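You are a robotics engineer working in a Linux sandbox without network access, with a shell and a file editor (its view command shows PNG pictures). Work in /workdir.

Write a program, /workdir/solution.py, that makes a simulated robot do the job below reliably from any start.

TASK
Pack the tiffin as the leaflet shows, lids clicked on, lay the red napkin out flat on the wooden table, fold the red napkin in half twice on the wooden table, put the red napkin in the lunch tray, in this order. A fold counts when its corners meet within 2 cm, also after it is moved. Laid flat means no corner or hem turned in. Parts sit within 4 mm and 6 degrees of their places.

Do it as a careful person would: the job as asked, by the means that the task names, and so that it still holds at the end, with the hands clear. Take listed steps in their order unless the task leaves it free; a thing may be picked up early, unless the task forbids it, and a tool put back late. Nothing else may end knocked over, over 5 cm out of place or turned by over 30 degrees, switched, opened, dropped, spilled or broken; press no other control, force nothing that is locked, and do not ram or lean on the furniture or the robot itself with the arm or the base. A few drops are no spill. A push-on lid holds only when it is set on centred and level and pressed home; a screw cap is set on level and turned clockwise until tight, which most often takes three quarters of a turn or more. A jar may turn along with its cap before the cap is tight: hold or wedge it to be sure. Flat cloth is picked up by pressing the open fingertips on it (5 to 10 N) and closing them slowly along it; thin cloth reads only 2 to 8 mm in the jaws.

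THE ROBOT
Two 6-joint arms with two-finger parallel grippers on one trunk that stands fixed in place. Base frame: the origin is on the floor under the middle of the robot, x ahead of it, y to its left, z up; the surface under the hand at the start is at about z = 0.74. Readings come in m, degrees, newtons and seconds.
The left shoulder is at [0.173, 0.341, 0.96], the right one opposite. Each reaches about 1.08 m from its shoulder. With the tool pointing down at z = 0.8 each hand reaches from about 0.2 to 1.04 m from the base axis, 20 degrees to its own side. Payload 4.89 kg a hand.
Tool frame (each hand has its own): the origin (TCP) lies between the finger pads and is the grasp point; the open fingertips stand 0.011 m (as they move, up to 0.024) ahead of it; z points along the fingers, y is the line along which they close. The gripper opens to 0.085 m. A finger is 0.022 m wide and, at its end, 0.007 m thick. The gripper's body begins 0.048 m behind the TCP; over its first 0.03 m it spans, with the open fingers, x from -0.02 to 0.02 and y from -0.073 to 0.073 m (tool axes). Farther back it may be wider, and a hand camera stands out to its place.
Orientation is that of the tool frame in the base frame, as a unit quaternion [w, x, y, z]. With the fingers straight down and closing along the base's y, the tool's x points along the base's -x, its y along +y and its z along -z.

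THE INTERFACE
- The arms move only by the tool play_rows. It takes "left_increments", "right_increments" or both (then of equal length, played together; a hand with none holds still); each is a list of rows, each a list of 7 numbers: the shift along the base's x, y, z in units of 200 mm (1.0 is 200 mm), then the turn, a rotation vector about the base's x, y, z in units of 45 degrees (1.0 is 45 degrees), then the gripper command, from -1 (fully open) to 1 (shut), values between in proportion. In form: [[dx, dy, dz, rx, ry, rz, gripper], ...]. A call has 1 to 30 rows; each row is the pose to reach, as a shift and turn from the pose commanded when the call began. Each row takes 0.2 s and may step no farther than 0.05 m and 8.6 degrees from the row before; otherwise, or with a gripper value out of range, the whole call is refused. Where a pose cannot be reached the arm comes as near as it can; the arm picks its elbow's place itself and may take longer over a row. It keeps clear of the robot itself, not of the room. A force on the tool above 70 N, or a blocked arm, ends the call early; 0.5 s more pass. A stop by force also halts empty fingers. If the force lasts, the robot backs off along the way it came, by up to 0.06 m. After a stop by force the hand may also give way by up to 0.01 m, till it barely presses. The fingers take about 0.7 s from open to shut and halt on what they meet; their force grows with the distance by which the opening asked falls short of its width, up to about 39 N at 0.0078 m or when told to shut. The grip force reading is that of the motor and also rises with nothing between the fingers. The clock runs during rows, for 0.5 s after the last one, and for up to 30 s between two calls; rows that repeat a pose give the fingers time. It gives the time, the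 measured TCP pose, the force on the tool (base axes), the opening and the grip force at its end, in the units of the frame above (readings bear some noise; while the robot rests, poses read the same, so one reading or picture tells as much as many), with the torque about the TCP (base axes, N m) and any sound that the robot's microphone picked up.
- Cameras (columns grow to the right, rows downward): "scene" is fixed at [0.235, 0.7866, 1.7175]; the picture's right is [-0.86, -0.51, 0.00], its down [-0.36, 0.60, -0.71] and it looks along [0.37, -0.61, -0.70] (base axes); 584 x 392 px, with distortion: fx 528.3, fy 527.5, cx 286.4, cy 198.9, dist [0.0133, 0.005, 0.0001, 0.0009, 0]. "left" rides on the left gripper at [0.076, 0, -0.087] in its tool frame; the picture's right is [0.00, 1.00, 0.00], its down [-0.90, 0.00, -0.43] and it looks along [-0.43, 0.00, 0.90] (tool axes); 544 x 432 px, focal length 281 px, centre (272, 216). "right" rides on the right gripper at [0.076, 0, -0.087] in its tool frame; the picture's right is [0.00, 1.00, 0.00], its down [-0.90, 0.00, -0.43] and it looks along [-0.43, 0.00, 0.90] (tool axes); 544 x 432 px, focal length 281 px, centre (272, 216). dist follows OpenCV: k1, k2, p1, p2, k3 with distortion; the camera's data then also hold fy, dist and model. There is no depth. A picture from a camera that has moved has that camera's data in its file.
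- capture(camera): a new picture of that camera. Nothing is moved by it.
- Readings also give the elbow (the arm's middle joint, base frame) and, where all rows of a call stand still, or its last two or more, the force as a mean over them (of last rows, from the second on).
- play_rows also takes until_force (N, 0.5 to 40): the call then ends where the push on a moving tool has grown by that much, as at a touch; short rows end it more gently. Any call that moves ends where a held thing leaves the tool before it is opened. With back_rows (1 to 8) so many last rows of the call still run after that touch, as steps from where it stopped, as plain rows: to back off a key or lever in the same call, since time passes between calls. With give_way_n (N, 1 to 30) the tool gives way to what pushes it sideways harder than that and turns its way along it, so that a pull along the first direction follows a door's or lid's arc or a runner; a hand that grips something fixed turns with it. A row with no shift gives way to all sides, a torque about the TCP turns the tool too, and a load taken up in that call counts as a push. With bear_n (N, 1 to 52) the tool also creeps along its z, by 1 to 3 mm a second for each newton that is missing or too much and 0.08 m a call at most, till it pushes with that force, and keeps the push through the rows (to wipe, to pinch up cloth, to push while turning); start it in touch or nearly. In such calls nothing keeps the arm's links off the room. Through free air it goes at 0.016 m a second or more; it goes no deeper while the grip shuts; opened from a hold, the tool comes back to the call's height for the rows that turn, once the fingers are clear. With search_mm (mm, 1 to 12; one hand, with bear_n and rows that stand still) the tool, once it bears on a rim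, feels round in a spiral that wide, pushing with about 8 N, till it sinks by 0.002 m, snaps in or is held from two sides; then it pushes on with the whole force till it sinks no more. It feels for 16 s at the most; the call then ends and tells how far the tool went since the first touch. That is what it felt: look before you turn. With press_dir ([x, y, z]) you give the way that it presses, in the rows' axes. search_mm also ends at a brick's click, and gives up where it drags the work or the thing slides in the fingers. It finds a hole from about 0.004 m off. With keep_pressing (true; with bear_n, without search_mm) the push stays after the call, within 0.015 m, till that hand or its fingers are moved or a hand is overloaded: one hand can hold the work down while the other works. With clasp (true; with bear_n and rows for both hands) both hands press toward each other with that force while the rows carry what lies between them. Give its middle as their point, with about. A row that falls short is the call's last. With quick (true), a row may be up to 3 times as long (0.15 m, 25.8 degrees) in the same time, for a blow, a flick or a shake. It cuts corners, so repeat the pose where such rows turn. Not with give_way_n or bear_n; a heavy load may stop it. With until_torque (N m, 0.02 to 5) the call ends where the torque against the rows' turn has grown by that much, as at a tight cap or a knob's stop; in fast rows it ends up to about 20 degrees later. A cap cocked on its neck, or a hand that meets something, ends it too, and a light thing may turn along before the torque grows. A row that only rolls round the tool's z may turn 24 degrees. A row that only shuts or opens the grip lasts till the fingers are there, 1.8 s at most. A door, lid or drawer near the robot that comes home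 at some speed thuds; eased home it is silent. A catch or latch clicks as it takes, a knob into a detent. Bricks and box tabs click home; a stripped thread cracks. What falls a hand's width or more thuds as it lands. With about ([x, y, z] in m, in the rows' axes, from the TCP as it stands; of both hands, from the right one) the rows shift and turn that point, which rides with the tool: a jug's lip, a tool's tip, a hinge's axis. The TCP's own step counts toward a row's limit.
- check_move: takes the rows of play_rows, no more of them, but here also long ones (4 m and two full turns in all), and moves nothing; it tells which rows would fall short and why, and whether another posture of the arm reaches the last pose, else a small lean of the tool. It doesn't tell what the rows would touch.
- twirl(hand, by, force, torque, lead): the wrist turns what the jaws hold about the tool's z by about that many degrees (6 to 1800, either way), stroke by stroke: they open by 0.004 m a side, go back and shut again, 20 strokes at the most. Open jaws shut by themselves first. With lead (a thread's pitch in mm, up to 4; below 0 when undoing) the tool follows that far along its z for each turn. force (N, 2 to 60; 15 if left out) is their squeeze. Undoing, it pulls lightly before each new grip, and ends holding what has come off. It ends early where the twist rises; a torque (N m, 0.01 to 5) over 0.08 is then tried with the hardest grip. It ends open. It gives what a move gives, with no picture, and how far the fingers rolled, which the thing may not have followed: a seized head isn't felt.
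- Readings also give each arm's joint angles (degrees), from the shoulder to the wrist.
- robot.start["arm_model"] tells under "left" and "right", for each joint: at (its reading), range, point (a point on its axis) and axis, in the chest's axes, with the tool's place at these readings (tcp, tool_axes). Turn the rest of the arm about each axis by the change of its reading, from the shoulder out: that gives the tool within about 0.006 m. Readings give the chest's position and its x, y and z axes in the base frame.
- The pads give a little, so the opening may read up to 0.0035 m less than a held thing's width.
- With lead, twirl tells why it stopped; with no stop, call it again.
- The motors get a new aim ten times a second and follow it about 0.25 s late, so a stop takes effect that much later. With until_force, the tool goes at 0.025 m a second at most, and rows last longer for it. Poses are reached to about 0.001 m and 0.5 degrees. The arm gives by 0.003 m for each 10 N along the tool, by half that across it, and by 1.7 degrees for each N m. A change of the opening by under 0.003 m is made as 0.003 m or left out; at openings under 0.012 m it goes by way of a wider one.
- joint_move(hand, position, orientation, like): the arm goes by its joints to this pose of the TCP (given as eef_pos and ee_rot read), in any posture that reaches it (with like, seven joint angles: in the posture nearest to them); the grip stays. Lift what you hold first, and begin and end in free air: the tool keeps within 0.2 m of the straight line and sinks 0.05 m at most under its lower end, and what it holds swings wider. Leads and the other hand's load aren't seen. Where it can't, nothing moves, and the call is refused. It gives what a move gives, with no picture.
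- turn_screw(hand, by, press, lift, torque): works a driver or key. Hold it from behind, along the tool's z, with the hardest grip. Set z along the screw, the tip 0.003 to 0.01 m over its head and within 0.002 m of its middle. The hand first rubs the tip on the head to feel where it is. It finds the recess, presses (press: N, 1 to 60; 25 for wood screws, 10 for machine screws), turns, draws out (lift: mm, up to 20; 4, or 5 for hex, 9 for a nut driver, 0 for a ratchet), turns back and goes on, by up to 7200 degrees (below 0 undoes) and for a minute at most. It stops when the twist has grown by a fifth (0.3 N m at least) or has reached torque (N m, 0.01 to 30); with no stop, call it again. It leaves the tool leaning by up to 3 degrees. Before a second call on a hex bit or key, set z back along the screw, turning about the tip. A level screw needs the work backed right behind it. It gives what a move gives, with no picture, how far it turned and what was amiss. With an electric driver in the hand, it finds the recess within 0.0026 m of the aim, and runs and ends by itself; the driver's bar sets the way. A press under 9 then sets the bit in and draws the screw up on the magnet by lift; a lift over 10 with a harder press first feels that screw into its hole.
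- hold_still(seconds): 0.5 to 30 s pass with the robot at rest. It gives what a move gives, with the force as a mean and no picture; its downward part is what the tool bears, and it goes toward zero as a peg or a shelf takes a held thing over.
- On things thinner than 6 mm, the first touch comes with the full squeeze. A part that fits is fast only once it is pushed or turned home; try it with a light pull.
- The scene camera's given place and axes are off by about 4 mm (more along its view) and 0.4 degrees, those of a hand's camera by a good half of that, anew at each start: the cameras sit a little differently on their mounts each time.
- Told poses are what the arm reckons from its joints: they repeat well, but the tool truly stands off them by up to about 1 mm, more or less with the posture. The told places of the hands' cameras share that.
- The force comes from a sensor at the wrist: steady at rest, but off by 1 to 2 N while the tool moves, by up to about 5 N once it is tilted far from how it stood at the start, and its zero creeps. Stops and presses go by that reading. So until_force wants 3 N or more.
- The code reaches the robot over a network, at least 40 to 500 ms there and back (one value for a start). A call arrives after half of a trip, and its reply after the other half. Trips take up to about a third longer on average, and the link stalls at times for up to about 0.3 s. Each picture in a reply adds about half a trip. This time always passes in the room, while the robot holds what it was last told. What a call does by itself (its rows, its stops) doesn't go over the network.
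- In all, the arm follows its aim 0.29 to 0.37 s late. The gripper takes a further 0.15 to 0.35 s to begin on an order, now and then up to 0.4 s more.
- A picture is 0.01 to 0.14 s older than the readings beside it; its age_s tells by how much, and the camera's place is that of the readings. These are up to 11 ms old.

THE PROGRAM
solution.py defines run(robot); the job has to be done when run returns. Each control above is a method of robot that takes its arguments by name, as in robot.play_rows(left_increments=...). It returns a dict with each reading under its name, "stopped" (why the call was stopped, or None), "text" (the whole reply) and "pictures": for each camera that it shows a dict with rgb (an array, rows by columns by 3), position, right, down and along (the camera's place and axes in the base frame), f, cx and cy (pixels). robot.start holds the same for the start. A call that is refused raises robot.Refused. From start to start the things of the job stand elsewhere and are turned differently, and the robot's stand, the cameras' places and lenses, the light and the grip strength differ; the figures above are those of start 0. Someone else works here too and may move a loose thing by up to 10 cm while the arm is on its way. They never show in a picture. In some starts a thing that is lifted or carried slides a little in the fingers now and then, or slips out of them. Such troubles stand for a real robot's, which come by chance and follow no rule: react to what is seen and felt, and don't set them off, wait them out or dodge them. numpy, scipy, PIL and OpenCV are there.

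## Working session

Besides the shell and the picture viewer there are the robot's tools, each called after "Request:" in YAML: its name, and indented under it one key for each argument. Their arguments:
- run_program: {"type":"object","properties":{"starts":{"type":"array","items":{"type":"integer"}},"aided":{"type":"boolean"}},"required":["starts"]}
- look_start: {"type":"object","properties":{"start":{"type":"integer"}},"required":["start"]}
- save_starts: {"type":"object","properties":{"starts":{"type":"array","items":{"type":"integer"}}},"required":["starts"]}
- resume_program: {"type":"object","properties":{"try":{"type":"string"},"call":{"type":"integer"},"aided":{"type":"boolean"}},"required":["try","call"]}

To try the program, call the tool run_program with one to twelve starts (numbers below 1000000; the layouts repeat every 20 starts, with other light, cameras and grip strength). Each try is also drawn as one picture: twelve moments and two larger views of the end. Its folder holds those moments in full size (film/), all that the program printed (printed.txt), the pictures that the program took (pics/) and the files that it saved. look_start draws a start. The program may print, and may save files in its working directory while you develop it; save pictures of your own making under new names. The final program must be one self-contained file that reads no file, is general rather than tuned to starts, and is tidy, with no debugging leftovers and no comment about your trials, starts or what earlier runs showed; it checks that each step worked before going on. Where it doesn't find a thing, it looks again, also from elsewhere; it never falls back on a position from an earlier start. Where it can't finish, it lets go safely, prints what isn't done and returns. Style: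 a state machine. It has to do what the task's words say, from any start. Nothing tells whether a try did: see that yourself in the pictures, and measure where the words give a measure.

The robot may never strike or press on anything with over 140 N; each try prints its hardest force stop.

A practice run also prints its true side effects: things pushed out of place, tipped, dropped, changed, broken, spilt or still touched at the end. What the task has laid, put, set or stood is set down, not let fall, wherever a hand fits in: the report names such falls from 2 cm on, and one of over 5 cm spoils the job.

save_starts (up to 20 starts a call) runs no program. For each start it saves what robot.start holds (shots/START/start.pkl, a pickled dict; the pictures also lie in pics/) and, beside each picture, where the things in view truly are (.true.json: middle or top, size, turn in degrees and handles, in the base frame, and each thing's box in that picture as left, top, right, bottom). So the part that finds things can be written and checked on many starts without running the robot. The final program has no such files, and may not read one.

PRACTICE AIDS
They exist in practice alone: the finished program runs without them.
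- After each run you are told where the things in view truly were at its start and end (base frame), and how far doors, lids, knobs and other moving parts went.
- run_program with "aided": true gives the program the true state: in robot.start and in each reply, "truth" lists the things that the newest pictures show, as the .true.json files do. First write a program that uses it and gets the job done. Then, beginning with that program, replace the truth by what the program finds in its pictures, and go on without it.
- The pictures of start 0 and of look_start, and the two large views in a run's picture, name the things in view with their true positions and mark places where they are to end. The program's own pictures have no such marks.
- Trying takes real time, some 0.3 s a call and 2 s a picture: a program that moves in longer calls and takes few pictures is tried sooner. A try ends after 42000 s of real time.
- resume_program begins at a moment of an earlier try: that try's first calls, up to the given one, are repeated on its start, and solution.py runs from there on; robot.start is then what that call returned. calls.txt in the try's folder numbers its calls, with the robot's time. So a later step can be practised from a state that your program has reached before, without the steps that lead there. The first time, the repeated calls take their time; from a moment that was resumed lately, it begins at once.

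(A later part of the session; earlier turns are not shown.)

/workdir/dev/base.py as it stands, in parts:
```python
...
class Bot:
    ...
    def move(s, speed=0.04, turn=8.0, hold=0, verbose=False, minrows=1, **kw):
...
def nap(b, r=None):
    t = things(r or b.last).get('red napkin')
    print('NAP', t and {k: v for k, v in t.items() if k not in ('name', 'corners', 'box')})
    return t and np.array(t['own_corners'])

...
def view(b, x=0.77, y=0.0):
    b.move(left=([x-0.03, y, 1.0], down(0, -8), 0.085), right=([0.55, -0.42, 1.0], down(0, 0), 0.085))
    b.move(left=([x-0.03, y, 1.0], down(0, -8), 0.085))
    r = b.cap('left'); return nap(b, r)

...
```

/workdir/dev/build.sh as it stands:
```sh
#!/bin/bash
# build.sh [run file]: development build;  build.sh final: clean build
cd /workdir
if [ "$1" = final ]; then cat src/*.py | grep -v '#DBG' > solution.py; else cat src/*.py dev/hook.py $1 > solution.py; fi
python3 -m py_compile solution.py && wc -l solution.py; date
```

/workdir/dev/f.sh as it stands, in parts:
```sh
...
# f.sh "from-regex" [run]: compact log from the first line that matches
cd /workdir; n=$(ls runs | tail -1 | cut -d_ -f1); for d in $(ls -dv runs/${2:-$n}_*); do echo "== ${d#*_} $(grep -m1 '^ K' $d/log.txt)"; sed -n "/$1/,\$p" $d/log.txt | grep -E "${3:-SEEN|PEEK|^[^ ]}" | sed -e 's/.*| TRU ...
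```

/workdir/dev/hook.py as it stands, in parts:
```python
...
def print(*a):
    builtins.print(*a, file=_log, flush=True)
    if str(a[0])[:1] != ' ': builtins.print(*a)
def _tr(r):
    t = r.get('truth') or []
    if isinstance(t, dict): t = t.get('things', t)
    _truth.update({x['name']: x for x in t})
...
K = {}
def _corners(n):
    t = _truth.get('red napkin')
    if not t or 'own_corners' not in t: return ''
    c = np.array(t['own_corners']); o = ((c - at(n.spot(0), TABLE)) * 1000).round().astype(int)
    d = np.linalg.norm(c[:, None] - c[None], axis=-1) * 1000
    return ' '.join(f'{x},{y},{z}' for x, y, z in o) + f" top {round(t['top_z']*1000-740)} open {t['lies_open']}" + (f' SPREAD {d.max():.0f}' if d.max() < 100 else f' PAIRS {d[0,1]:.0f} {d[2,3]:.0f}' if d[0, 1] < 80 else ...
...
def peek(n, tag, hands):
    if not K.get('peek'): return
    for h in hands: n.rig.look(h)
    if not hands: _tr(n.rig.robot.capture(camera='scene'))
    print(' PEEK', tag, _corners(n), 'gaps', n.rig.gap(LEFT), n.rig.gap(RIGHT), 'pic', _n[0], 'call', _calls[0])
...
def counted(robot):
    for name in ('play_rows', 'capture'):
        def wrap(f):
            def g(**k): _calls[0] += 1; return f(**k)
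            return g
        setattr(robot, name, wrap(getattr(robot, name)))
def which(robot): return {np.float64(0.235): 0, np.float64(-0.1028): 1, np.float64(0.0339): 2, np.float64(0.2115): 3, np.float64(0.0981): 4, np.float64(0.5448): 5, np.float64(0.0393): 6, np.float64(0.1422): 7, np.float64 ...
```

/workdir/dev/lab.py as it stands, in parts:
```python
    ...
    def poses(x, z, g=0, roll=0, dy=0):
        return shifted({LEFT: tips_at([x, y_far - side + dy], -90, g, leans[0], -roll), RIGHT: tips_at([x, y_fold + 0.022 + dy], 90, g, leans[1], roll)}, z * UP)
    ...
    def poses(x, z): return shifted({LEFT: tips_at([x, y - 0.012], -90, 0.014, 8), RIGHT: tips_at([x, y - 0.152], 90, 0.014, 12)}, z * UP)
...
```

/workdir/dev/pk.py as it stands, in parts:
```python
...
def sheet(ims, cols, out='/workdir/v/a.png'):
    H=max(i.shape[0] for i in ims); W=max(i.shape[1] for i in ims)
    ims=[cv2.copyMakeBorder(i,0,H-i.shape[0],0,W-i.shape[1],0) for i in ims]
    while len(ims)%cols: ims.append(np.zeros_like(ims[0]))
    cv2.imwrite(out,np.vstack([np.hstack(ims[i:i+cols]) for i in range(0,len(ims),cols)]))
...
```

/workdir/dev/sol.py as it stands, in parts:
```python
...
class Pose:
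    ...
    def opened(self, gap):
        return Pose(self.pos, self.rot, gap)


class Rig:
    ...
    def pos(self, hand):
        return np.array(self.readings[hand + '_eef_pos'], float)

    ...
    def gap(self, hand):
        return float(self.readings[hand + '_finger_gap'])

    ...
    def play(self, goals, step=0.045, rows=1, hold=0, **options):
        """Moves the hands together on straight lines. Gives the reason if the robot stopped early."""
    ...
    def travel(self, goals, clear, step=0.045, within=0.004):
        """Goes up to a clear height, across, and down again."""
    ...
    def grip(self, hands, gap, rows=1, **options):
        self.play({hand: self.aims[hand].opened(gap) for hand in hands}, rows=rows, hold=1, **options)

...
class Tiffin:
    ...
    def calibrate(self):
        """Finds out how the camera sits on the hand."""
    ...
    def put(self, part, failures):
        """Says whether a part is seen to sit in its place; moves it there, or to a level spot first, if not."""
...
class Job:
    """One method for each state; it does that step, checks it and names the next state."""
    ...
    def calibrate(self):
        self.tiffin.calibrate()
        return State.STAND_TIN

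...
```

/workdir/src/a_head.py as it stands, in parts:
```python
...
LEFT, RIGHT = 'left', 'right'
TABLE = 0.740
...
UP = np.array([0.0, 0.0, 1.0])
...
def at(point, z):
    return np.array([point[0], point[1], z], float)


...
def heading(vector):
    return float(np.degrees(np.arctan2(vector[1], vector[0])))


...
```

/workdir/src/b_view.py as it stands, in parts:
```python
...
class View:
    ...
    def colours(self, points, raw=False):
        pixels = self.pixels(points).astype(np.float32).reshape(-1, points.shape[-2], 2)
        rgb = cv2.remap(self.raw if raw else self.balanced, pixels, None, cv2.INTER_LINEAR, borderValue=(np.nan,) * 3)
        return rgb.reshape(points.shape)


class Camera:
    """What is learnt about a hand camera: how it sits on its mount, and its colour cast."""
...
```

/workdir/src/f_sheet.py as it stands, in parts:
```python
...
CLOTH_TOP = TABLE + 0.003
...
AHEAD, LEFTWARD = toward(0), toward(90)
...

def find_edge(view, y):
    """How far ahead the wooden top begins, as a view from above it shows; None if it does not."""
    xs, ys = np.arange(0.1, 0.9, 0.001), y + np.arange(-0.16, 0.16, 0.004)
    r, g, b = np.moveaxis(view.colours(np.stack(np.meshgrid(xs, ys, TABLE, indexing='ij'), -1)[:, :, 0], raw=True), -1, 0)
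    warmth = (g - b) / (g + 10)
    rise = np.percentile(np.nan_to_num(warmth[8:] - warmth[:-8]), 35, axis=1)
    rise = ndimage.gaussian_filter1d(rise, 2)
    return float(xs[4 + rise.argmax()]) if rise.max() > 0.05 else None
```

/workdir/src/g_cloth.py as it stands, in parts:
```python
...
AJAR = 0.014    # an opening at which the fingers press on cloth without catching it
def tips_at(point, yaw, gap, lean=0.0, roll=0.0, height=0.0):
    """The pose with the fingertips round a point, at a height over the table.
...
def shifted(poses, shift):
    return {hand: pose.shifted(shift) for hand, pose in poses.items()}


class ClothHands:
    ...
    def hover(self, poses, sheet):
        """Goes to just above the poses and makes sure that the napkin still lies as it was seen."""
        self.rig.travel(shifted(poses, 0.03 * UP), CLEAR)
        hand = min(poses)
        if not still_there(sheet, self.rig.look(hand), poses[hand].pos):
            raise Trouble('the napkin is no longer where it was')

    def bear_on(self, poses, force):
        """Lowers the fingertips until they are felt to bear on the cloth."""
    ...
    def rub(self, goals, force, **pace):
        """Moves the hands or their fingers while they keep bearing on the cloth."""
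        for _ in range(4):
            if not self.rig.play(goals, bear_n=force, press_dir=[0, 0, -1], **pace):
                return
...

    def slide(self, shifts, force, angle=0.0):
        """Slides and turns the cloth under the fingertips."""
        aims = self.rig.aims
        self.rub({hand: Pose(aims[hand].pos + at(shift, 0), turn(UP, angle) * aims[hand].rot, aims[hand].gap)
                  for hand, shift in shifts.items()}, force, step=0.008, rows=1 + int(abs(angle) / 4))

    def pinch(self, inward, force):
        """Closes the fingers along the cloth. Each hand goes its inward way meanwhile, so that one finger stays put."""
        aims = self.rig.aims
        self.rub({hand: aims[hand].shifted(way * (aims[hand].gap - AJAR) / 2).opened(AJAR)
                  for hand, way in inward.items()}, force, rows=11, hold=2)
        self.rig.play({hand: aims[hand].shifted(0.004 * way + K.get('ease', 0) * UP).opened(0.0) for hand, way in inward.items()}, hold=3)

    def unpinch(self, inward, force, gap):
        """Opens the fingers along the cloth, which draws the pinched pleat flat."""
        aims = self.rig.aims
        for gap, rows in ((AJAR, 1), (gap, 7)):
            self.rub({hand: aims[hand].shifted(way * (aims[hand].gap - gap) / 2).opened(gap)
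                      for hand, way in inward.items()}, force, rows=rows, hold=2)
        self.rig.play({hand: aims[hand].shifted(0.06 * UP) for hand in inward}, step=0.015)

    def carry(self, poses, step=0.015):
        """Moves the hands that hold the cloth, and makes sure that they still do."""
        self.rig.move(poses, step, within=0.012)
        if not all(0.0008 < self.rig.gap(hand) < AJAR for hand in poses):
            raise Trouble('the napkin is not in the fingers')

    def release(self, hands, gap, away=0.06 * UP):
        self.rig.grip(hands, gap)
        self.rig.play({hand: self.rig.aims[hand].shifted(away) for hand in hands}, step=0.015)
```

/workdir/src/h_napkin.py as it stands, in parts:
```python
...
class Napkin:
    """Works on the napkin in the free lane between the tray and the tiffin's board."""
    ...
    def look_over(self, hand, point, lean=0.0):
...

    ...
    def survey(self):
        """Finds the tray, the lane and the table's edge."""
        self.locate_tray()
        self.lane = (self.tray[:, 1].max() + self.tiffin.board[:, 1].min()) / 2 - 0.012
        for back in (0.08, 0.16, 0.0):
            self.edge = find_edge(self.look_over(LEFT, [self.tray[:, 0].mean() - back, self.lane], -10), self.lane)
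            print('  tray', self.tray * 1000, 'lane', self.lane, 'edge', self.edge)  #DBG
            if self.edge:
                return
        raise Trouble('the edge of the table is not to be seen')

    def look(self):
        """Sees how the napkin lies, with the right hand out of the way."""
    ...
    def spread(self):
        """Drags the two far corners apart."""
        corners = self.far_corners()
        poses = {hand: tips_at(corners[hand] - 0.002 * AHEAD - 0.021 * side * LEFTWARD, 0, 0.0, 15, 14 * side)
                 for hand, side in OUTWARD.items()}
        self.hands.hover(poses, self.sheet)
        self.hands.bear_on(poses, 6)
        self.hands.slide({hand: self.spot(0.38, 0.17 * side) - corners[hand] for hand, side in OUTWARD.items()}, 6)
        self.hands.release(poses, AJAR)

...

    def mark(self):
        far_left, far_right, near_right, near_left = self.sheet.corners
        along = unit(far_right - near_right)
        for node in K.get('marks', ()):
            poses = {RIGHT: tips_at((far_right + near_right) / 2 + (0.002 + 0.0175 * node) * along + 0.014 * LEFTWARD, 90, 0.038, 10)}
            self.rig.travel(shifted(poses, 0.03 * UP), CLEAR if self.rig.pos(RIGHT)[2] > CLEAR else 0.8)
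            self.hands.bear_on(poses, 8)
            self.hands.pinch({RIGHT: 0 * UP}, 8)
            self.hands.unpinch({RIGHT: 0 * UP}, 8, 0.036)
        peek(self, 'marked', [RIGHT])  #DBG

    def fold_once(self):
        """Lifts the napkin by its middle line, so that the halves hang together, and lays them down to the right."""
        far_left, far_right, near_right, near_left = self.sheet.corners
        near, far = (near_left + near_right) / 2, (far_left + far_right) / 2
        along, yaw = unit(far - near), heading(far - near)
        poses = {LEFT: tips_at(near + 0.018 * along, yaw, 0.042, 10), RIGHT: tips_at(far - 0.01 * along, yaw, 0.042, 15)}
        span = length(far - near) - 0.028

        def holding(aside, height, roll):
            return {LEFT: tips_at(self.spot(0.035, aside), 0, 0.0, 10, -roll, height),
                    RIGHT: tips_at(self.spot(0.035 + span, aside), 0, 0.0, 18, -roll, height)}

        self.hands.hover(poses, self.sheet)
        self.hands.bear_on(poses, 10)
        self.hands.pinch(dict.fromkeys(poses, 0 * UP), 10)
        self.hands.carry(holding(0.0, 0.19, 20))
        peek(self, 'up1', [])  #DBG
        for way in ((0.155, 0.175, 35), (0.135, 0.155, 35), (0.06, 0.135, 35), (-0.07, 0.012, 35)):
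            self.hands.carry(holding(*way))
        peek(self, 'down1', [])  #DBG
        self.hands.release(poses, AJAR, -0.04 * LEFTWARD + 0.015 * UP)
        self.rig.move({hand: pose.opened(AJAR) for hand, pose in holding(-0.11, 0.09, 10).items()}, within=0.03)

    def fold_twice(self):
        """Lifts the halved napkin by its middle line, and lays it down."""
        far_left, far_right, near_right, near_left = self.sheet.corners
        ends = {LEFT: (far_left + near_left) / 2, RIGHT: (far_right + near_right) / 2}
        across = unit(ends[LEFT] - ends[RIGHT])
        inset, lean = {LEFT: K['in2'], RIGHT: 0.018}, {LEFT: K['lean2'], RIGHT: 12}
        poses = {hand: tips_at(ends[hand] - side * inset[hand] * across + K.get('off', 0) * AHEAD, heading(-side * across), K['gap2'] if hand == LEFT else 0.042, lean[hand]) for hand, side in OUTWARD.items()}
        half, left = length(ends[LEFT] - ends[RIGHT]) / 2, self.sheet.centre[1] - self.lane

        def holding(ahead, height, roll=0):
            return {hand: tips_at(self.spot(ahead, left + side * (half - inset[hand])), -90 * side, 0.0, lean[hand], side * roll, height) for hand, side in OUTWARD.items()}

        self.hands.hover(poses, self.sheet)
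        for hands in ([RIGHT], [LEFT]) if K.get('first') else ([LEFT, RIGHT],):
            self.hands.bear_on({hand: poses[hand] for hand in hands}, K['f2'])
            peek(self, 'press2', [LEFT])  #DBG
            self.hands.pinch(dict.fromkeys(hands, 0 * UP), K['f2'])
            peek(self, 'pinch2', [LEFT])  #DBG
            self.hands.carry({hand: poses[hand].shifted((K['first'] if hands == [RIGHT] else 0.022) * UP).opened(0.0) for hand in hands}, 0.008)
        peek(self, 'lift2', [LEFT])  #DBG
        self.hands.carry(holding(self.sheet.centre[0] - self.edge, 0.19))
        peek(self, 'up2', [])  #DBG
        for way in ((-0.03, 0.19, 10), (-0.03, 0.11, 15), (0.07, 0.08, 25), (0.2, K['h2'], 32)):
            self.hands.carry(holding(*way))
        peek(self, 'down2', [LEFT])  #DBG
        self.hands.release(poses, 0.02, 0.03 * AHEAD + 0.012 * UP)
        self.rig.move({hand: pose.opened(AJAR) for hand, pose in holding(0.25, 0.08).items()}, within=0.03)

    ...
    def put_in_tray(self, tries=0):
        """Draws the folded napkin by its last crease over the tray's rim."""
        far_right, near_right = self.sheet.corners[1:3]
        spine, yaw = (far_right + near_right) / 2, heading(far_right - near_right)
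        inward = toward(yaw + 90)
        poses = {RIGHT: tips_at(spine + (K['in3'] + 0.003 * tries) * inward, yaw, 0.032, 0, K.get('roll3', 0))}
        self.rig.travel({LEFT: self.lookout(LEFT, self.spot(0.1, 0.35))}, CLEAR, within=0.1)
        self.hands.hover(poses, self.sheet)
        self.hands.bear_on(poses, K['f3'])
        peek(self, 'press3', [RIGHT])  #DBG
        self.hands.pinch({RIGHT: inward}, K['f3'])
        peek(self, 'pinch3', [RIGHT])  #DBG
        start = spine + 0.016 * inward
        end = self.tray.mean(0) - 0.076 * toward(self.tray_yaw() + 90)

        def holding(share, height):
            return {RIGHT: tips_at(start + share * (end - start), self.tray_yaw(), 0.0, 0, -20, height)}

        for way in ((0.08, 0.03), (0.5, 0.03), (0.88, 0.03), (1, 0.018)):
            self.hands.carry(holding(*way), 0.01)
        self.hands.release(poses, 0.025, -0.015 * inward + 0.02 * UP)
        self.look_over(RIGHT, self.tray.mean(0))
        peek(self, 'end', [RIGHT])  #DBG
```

View /workdir/v/a.png

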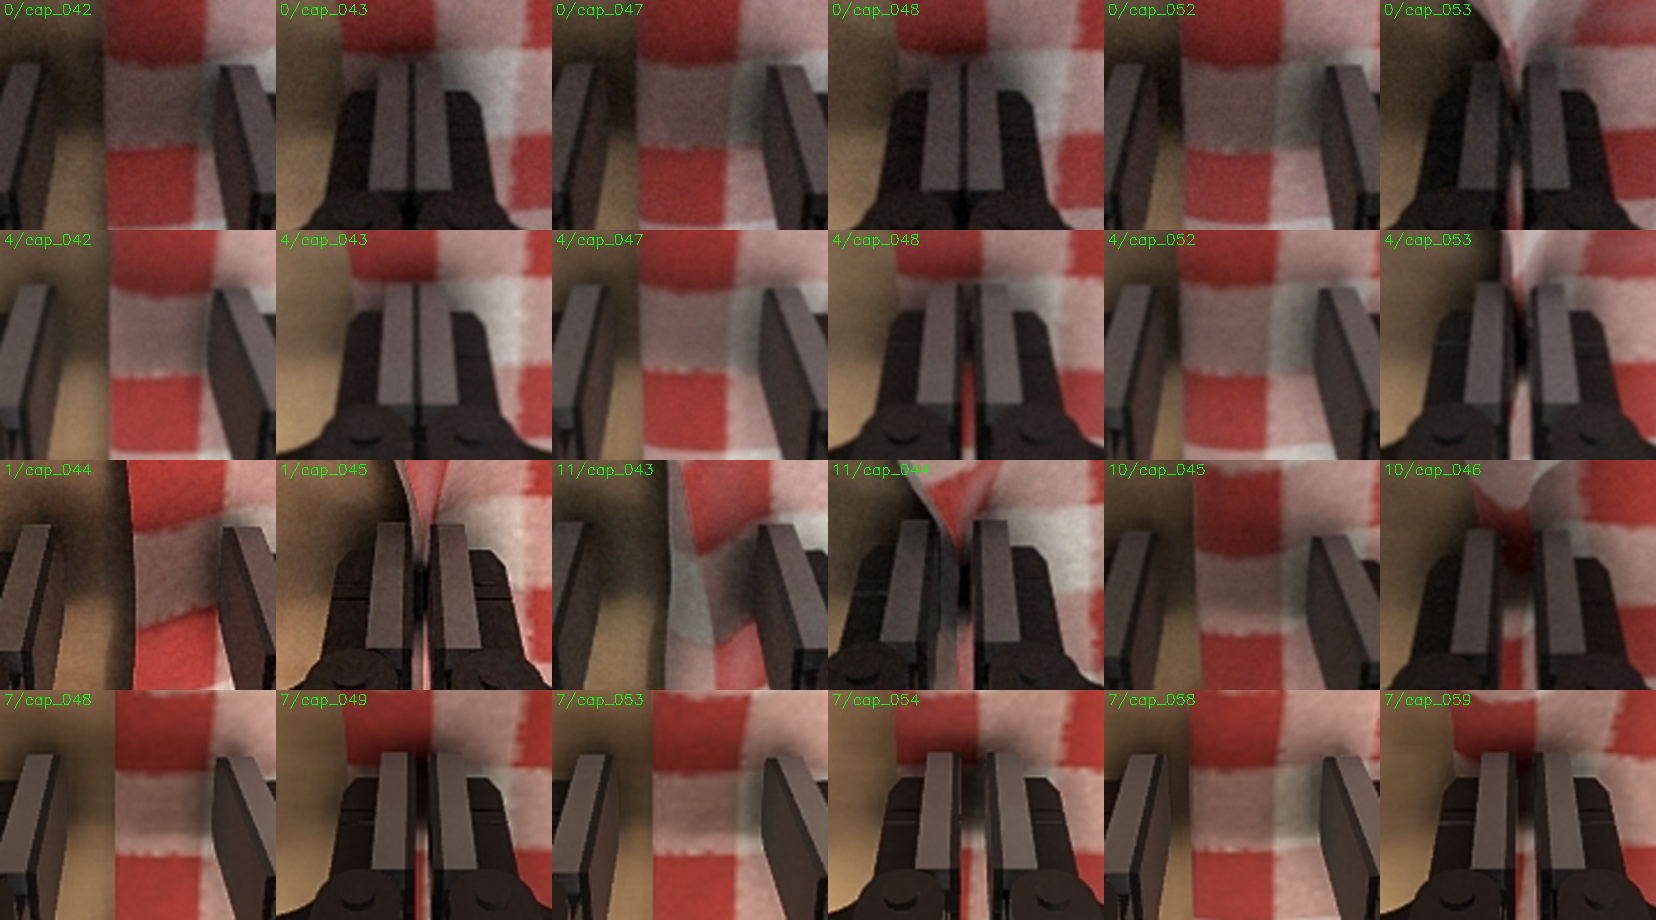

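```bash
cd /workdir && for s in 7 11 3 8 1; do echo == $s; grep -E "SEEN|PEEK|^[^ ]" runs/058_start$s/log.txt | sed -n '/PEEK pinch /,/down1/p' | sed -e 's/ open [0-9.]*//' -e 's/ pic.*//' -e 's/sides.*dents//' | cut -c1-230; sed -n '/PEEK released/,/PEEK up1/p' runs/058_start$s/log.txt | grep 't=' | tail -8 | awk '{printf "%s %s | ", $2, $0}' | grep -oE '[lr] +t=|g=[0-9./]+' | tr '\n' ' '; echo; done; grep -h -A1 "PEEK press3" runs/058_*/log.txt | grep -oE 'g=[0-9./]+' | tr '\n' ' '
```

```text
== 7
 PEEK pinch 388,155,1 385,-146,1 48,-54,1 66,89,6 top 36 DIAG 3 gaps 0.0021 0.0036
 PEEK down 377,145,1 378,-146,1 24,-179,13 23,169,7 top 15 DIAG 5 gaps 0.0021 0.0021
 PEEK released 375,176,1 378,-175,1 23,-178,12 24,168,6 top 13 DIAG 6 gaps 0.0417 0.0423
 SEEN 371,175 371,-175 21,-180 19,166 share 0.996 skew 8  [2. 1. 1. 5.] | TRUE 375,176,1 378,-175,1 23,-178,12 24,168,6 top 13 DIAG 6
 PEEK pulled 375,173,1 383,-181,1 25,-178,12 20,172,9 top 13 DIAG -11 gaps 0.0144 0.0141
 SEEN 371,172 376,-177 25,-179 19,172 share 1.005 skew -6  [1. 0. 0. 2.] | TRUE 375,173,1 381,-179,1 25,-178,12 21,171,7 top 13 DIAG -6
 PEEK up1 360,-3,11 374,-2,33 18,-14,26 7,27,30 top 196 PAIRS 26 43 gaps 0.0021 0.0021
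 PEEK down1 363,107,1 375,79,1 18,83,1 6,89,9 top 23 PAIRS 30 16 gaps 0.0021 0.0021
l       t= g=0.0432/2.2 r       t= g=0.0429/1.5 l       t= g=0.0141/1.7 r       t= g=0.0135/1.2 l       t= g=0.0048/2.8 r       t= g=0.0036/5.4 l       t= g=0.0021/22.7 r       t= g=0.0021/2.2 
== 11
 PEEK pinch 388,152,1 384,-148,1 48,-66,1 62,78,6 top 37 DIAG 10 gaps 0.0021 0.0044
 PEEK down 380,145,1 378,-146,1 33,-189,1 26,164,8 top 15 DIAG 13 gaps 0.0021 0.0021
 PEEK released 379,177,1 382,-174,1 32,-186,1 26,163,8 top 8 DIAG 12 gaps 0.0407 0.0421
 SEEN 374,175 378,-175 30,-182 20,162 share 0.993 skew 5  [1. 1. 1. 6.] | TRUE 379,177,1 382,-174,1 32,-186,1 26,163,8 top 8 DIAG 12
 PEEK pulled 379,177,1 387,-178,2 31,-187,1 23,167,10 top 10 DIAG 2 gaps 0.0145 0.0145
 SEEN 375,174 380,-176 28,-183 23,164 share 1.003 skew 4  [2. 0. 2. 2.] | TRUE 379,176,1 386,-176,1 30,-187,1 25,165,9 top 9 DIAG 7
 PEEK up1 376,-5,31 373,-14,34 19,-16,25 19,9,27 top 200 PAIRS 10 25 gaps 0.0023 0.0021
 PEEK down1 379,84,1 379,73,1 22,90,1 24,91,10 top 25 PAIRS 11 9 gaps 0.0023 0.0021
l       t= g=0.0412/1.5 r       t= g=0.0423/2.0 l       t= g=0.0136/1.0 r       t= g=0.0131/1.0 l       t= g=0.0039/6.0 r       t= g=0.0037/2.9 l       t= g=0.0023/2.2 r       t= g=0.0021/20.9 
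== 3
 PEEK pinch 393,144,0 387,-140,1 48,-66,1 61,76,7 top 36 DIAG 13 gaps 0.0035 0.002
 PEEK down 380,131,0 367,-145,1 28,-115,13 30,171,7 top 28 DIAG -32 gaps 0.002 0.002
 PEEK released 378,173,1 370,-177,1 29,-118,18 30,171,7 top 29 DIAG -32 gaps 0.0421 0.0421
 SEEN 372,176 367,-174 23,-136 28,172 share 0.927 skew -16  [5. 0. 3. 2.] | TRUE 378,173,1 370,-177,1 29,-118,18 30,171,7 top 29 DIAG -32
 PEEK pulled 385,178,1 360,-174,1 21,-123,9 32,164,7 top 29 DIAG 1 gaps 0.014 0.0133
 SEEN 374,175 364,-166 23,-175 35,166 share 0.950 skew 28  [2. 0. 1. 0.] | TRUE 381,174,2 370,-172,1 23,-182,1 32,164,7 top 10 DIAG 28
 PEEK up1 373,-17,36 367,-16,29 16,-26,27 21,6,32 top 201 PAIRS 9 33 gaps 0.002 0.0023
 PEEK down1 377,81,2 370,82,1 13,88,1 23,85,8 top 28 PAIRS 7 13 gaps 0.002 0.0023
l       t= g=0.0425/1.2 r       t= g=0.0429/1.8 l       t= g=0.0137/0.5 r       t= g=0.014/0.8 l       t= g=0.0047/5.9 r       t= g=0.0039/8.8 l       t= g=0.002/32.7 r       t= g=0.0023/4.0 
== 8
 PEEK pinch 384,153,1 385,-146,1 46,-64,1 62,77,6 top 36 DIAG 9 gaps 0.002 0.0024
 PEEK down 377,145,1 378,-146,1 26,-190,1 23,162,7 top 15 DIAG 15 gaps 0.002 0.0024
 PEEK released 377,180,1 383,-173,1 29,-187,1 24,161,7 top 7 DIAG 15 gaps 0.0416 0.0423
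 SEEN 372,178 377,-170 28,-181 20,160 share 0.988 skew 11  [0. 0. 2. 4.] | TRUE 377,180,1 383,-173,1 29,-187,1 24,161,7 top 7 DIAG 15
 PEEK pulled 375,178,1 388,-179,1 30,-188,1 18,166,12 top 12 DIAG -3 gaps 0.014 0.0136
 SEEN 371,176 383,-174 31,-184 19,166 share 1.010 skew -3  [0. 0. 1. 1.] | TRUE 375,178,1 388,-176,1 30,-189,1 19,165,9 top 9 DIAG 1
 PEEK up1 371,7,25 366,5,22 9,-11,33 15,14,28 top 199 PAIRS 6 26 gaps 0.0024 0.002
 PEEK down1 371,94,1 366,95,1 7,80,1 14,90,10 top 25 PAIRS 5 15 gaps 0.0024 0.002
l       t= g=0.0423/1.5 r       t= g=0.0428/1.3 l       t= g=0.0128/0.9 r       t= g=0.012/0.6 l       t= g=0.0032/6.9 r       t= g=0.0032/5.6 l       t= g=0.0024/4.4 r       t= g=0.002/40.9 
== 1
 PEEK pinch 382,152,1 386,-146,1 46,-68,1 62,75,5 top 36 DIAG 9 gaps 0.002 0.002
 PEEK down 374,145,1 375,-147,1 22,-188,1 22,165,7 top 15 DIAG 13 gaps 0.002 0.002
 PEEK released 374,178,1 377,-175,1 23,-185,1 22,164,7 top 7 DIAG 14 gaps 0.042 0.042
 SEEN 370,178 375,-172 25,-179 19,163 share 0.994 skew 8  [0. 0. 2. 4.] | TRUE 374,178,1 377,-175,1 23,-185,1 22,164,7 top 7 DIAG 14
 PEEK pulled 373,177,1 382,-180,1 24,-187,1 17,168,9 top 9 DIAG -0 gaps 0.0136 0.0136
 SEEN 370,176 379,-175 27,-180 19,167 share 1.006 skew -2  [0. 0. 3. 1.] | TRUE 374,176,1 381,-179,1 24,-187,1 19,166,8 top 8 DIAG 4
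 PEEK up1 368,-5,24 368,-7,25 14,-26,27 12,12,31 top 201 PAIRS 2 38 gaps 0.002 0.002
 PEEK down1 369,94,2 369,88,1 10,87,1 12,86,9 top 26 PAIRS 6 8 gaps 0.002 0.002
l       t= g=0.0423/1.3 r       t= g=0.042/1.1 l       t= g=0.0128/1.4 r       t= g=0.0136/0.9 l       t= g=0.0041/7.4 r       t= g=0.0041/3.8 l       t= g=0.002/35.9 r       t= g=0.002/35.8 
g=0.0/2.6 g=0.0141/2.1 g=0.0131/1.4 g=0.0139/1.0 g=0.0152/3.1 g=0.0136/3.5 g=0.014/1.7 g=0.014/0.3 g=0.014/0.0 g=0.014/0.0 g=0.0153/2.8 g=0.0136/1.1 g=0.0139/4.0 g=0.0141/1.3 g=0.0132/1.6 g=0.0144/1.8 g=0.0124/0.2 g=0.0135/0.0 g=0.0132/0.0 g=0.0135/1.0 
```

```bash
cd /workdir && python3 - <<'E'
p='src/g_cloth.py'; s=open(p).read()
a=s.index("    def pinch("); b=s.index("    def unpinch(")
s=s[:a]+'''    def gather(self, inward, force, gap, rows):
        """Opens or closes the fingers along the cloth. Each hand follows on its inward way, so that one finger stays put."""
        aims = self.rig.aims
        self.rub({hand: aims[hand].shifted(way * (aims[hand].gap - max(gap, 0.005)) / 2).opened(gap)
                  for hand, way in inward.items()}, force, rows=rows, hold=2)

    def pinch(self, inward, force):
        """Gathers a pleat, and waits until the fingers have shut on it."""
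        self.gather(inward, force, AJAR, 11)
        self.gather(inward, force, 0.0, 1)
        for _ in range(4):
            gaps = {hand: self.rig.gap(hand) for hand in inward}
            self.rig.grip(inward, 0.0, rows=3)
            if all(self.rig.gap(hand) > gap - 0.0005 for hand, gap in gaps.items()):
                return

'''+s[b:]
a=s.index("        aims = self.rig.aims\n        for gap, rows in ((AJAR, 1), (gap, 7))"); b=s.index("    def carry(")
s=s[:a]+'''        self.gather(inward, force, AJAR, 1)
        self.gather(inward, force, gap, 7)
        self.withdraw(inward)

'''+s[b:]
s=s.replace('''    def release(self, hands, gap, away=0.06 * UP):
        self.rig.grip(hands, gap)
        self.rig.play({hand: self.rig.aims[hand].shifted(away) for hand in hands}, step=0.015)
''','''    def withdraw(self, hands, away=0.06 * UP):
        self.rig.move({hand: self.rig.aims[hand].shifted(away) for hand in hands}, step=0.015, within=0.03)

    def release(self, hands, gap, away=0.06 * UP):
        self.rig.grip(hands, gap)
        self.withdraw(hands, away)
''')
open(p,'w').write(s)

p='src/f_sheet.py'; s=open(p).read()
a=s.index("def find_edge(")
s=s[:a]+'''def find_wood(view, point, way, reach, half_width):
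    """Where bare wood begins on a line through a point; None if the view shows no such border within reach."""
    line = point + np.arange(-reach, reach, 0.001)[:, None] * way
    grid = line[:, None] + np.linspace(-half_width, half_width, 80)[:, None] * np.cross(UP, way)
    r, g, b = np.moveaxis(view.colours(grid, raw=True), -1, 0)
    warmth = (g - b) / (g + 10)
    rise = ndimage.gaussian_filter1d(np.percentile(np.nan_to_num(warmth[6:] - warmth[:-6]), 35, axis=1), 2)
    return line[3 + rise.argmax()] if rise.max() > 0.045 else None


'''
open(p,'w').write(s)

p='src/h_napkin.py'; s=open(p).read()
s=s.replace('''            self.edge = find_edge(self.look_over(LEFT, [self.tray[:, 0].mean() - back, self.lane], -10), self.lane)
            print('  tray', self.tray * 1000, 'lane', self.lane, 'edge', self.edge)  #DBG
            if self.edge:
                return
''','''            view = self.look_over(LEFT, [self.tray[:, 0].mean() - back, self.lane], -10)
            edge = find_wood(view, np.array([0.5, self.lane, TABLE]), AHEAD, 0.4, 0.16)
            if edge is not None:
                self.edge = edge[0]
                print('  tray', self.tray * 1000, 'lane', self.lane, 'edge', self.edge)  #DBG
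                return
''')
a=s.index("    def mark(self):"); b=s.index("    def fold_once(self):")
s=s[:a]+s[b:]
a=s.index("        self.hands.hover(poses, self.sheet)\n        for hands in"); b=s.index("        peek(self, 'lift2'")
s=s[:a]+'''        ruck = {RIGHT: tips_at(ends[LEFT] - K['ruck'] * across, heading(across) - 90, K['rgap'], 10)}
        self.hands.hover({**poses, **ruck}, self.sheet)
        hem = find_wood(self.rig.look(LEFT), ends[LEFT], across, 0.03, 0.03)
        self.hands.bear_on(ruck, K['rf'])
        self.hands.gather({RIGHT: -across}, K['rf'], K['rgap'] - K['draw'], 6)
        lower = find_wood(self.rig.look(LEFT), ends[LEFT], across, 0.03, 0.03)
        print(' PEEK hem', ((hem - ends[LEFT]) @ across * 1000).round(1), ((lower - hem) @ across * 1000).round(1), _corners(self), 'pic', _n[0])  #DBG
        poses[LEFT] = poses[LEFT].shifted(lower - ends[LEFT])
        inset[LEFT] += (ends[LEFT] - lower) @ across
        self.rig.travel({RIGHT: poses[RIGHT].shifted(0.03 * UP)}, poses[RIGHT].pos[2] + 0.04, step=0.02)
        self.hands.bear_on(poses, K['f2'])
        peek(self, 'press2', [LEFT])  #DBG
        self.hands.pinch(dict.fromkeys(poses, 0 * UP), K['f2'])
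        peek(self, 'pinch2', [LEFT])  #DBG
        self.hands.carry({hand: pose.shifted(0.035 * UP).opened(0.0) for hand, pose in poses.items()}, 0.008)
'''+s[b:]
s=s.replace("(K['in3'] + 0.003 * tries)","(K['in3'] + (0, -0.003, 0.003)[tries])")
s=s.replace("((0.08, 0.03), (0.5, 0.03), (0.88, 0.03), (1, 0.018))","((0.08, 0.03), (0.5, 0.035), (0.88, 0.03), (1, 0.018))")
open(p,'w').write(s)
E
cat > dev/x.py <<'E'
def run(robot):
    counted(robot); _tr(robot.start); K['peek'] = 1; i = which(robot)
    K.update(h2=0.012, off=-0.001, gap2=0.04, lean2=20, in2=0.013, f2=14, ruck=0.1, rgap=0.046, rf=5, draw=0.014)
    v = [dict(), dict(rgap=0.06, draw=0.018), dict(gap2=0.032, f2=18, draw=0.01), dict(ruck=0.135, rgap=0.06, gap2=0.036)][i % 4]
    v.update([dict(in3=-0.001, f3=8), dict(in3=-0.001, f3=16), dict(in3=-0.004, f3=12)][i % 3])
    K.update(v); print(' K', v)
    job = Job(robot); job.survey(); job.calibrate()
    print(' MOUNT', job.rig.cameras[LEFT].mount.round(5).tolist())
    n = Napkin(job.rig, job.tiffin); n.survey()
    try:
        for step in (n.spread, n.shake_out, n.square_up, n.square_up, n.fold_once, n.fold_twice, n.turn_to_tray):
            n.look()
            if step == n.turn_to_tray and n.sheet.share > 0.29: return
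            if step != n.square_up or abs(n.sheet.skew) > 0.005: step()
    except Trouble as e: return print(step.__name__, e)
    for tries in range(3):
        try: n.look(); return n.put_in_tray(tries)
        except Trouble as e: print(' put', e); n.hands.release([RIGHT], 0.03)
E
dev/build.sh dev/x.py; cat dev/t6.py | head -20
```

```text
1525 solution.py
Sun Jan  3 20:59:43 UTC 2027
from data import *
ims=[]
for s in (24,23,26,35,31,32):
    v=load(f'../runs/020_start{s}/cap_napkin.pkl'); c=np.array(v.truth['red napkin']['centre'])
    st=0.0012
    g=plan_grid(at(c,TABLE),0.23,st)[:,80:-80]
    v.rgb=np.where(np.isnan(v.rgb),np.nan,np.asarray(v.picture['rgb'],np.float32)); rawc=v.colours(g)
    r,gg,b=np.moveaxis(rawc,-1,0)
    red=ndimage.binary_opening((r-gg>0.33*r)&(np.abs(gg-b)<0.4*(r-gg))&(r>50),np.ones((3,3)))
    d=ndimage.distance_transform_edt(~red)*st
    core=ndimage.distance_transform_edt(d<0.02)*st>0.022
    m=np.where(core,1,np.where((d>0.04)|np.isnan(r),0,np.where(d<0.008,3,2))).astype(np.uint8)
    f=np.stack([50+3*(gg-b),100+0.4*(r-gg),0.2*gg],-1)
    cv2.grabCut(np.ascontiguousarray(u8(f)),m,None,None,None,4,cv2.GC_INIT_WITH_MASK)
    im=cv2.resize(u8(rawc),None,fx=1.2,fy=1.2)
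    for mask,col in (((m%2==1),(0,160,0)),):
        cs,_=cv2.findContours(cv2.resize(mask.astype(np.uint8),None,fx=1.2,fy=1.2),0,1); cv2.drawContours(im,cs,-1,col,1)
    ims.append(im[::-1,::-1])
sheet(ims,6)
```

```bash
cd /workdir && cat > dev/off.py <<'E'
"""offline access to the program's perception"""
import glob, pickle, re, sys
exec(''.join(l for f in sorted(glob.glob('/workdir/src/*.py')) for l in open(f) if '#DBG' not in l))
np.set_printoptions(precision=1, suppress=True, linewidth=200)
def load(run, n):
    r = pickle.load(open(f'{run}/cap_{int(n):03d}.pkl', 'rb')); h = next(iter(r['pictures'])); s = r['state']
    c = Camera(); c.mount, c.wood_sum = r['mount'], r['wood_sum'].copy()
    v = c.view(r['pictures'][h], np.array(s[h + '_eef_pos']), Rotation.from_quat(np.roll(s[h + '_ee_rot'], -1)), s[h + '_finger_gap'])
    t = r.get('truth') or []; t = t.get('things', t) if isinstance(t, dict) else t
    v.truth = {x['name']: x for x in t}; v.hand = h
    return v
def runs(n): return sorted(glob.glob(f'/workdir/runs/{n}_*'), key=lambda d: int(d.split('start')[1]))
E
cd dev && python3 - <<'E'
from off import *
for d in runs('058'):
    log=open(d+'/log.txt').read()
    m=re.search(r'pic (\d+) left\n  tray.*?lane (\S+) edge (\S+)',log,re.S)
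    v=load(d,m[1]); e=find_wood(v,np.array([0.5,float(m[2]),TABLE]),AHEAD,0.4,0.16)
    t=log[log.index('PEEK down1'):]; p=re.search(r'pic (\d+) left\n  likeness',t)[1]
    v=load(d,p); c=np.array(v.truth['red napkin']['own_corners']); top=(c[0]+c[3])/2; bot=(c[1]+c[2])/2
    h=find_wood(v,at(top,CLOTH_TOP),LEFTWARD,0.03,0.03)
    print(d[-8:],m[3][:5],round(e[0],3),round((h-top)[1]*1000),round((h-bot)[1]*1000), re.findall(r'likeness (\S+)',log))
E
```

```text
8_start0 0.499 0.5 5 7 ['0.94', '0.95', '0.93', '0.94', '0.96', '0.91', '0.93', '0.94', '0.93']
8_start1 0.402 0.402 5 8 ['0.96', '0.95', '0.95', '0.9', '0.98', '0.93', '0.94']
8_start2 0.450 0.451 11 9 ['0.95', '0.94', '0.94', '0.9', '0.97']
8_start3 0.401 0.401 7 5 ['0.97', '0.96', '0.96', '0.92', '0.98', '0.65', '0.84', '0.85', '0.81']
8_start4 0.550 0.551 3 6 ['0.97', '0.96', '0.95', '0.94', '0.97', '0.96', '0.96', '0.96', '0.96']
8_start5 0.551 0.551 6 5 ['0.96', '0.95', '0.95', '0.94', '0.97']
8_start6 0.451 0.451 21 13 ['0.96', '0.93', '0.94', '0.94', '0.91']
8_start7 0.450 0.45 5 23 ['0.95', '0.94', '0.94', '0.93', '0.98', '0.95', '0.94', '0.94', '0.95']
8_start8 0.451 0.451 3 8 ['0.96', '0.95', '0.95', '0.94', '0.97', '0.85', '0.91']
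8_start9 0.351 0.351 4 4 ['0.96', '0.95', '0.96', '0.93', '0.98', '0.8', '0.93', '0.92', '0.92']
_start10 0.499 0.499 13 13 ['0.96', '0.95', '0.86', '0.93', '0.96', '0.94', '0.93', '0.9']
_start11 0.401 0.401 3 9 ['0.96', '0.95', '0.96', '0.94', '0.97', '0.93', '0.87']
```

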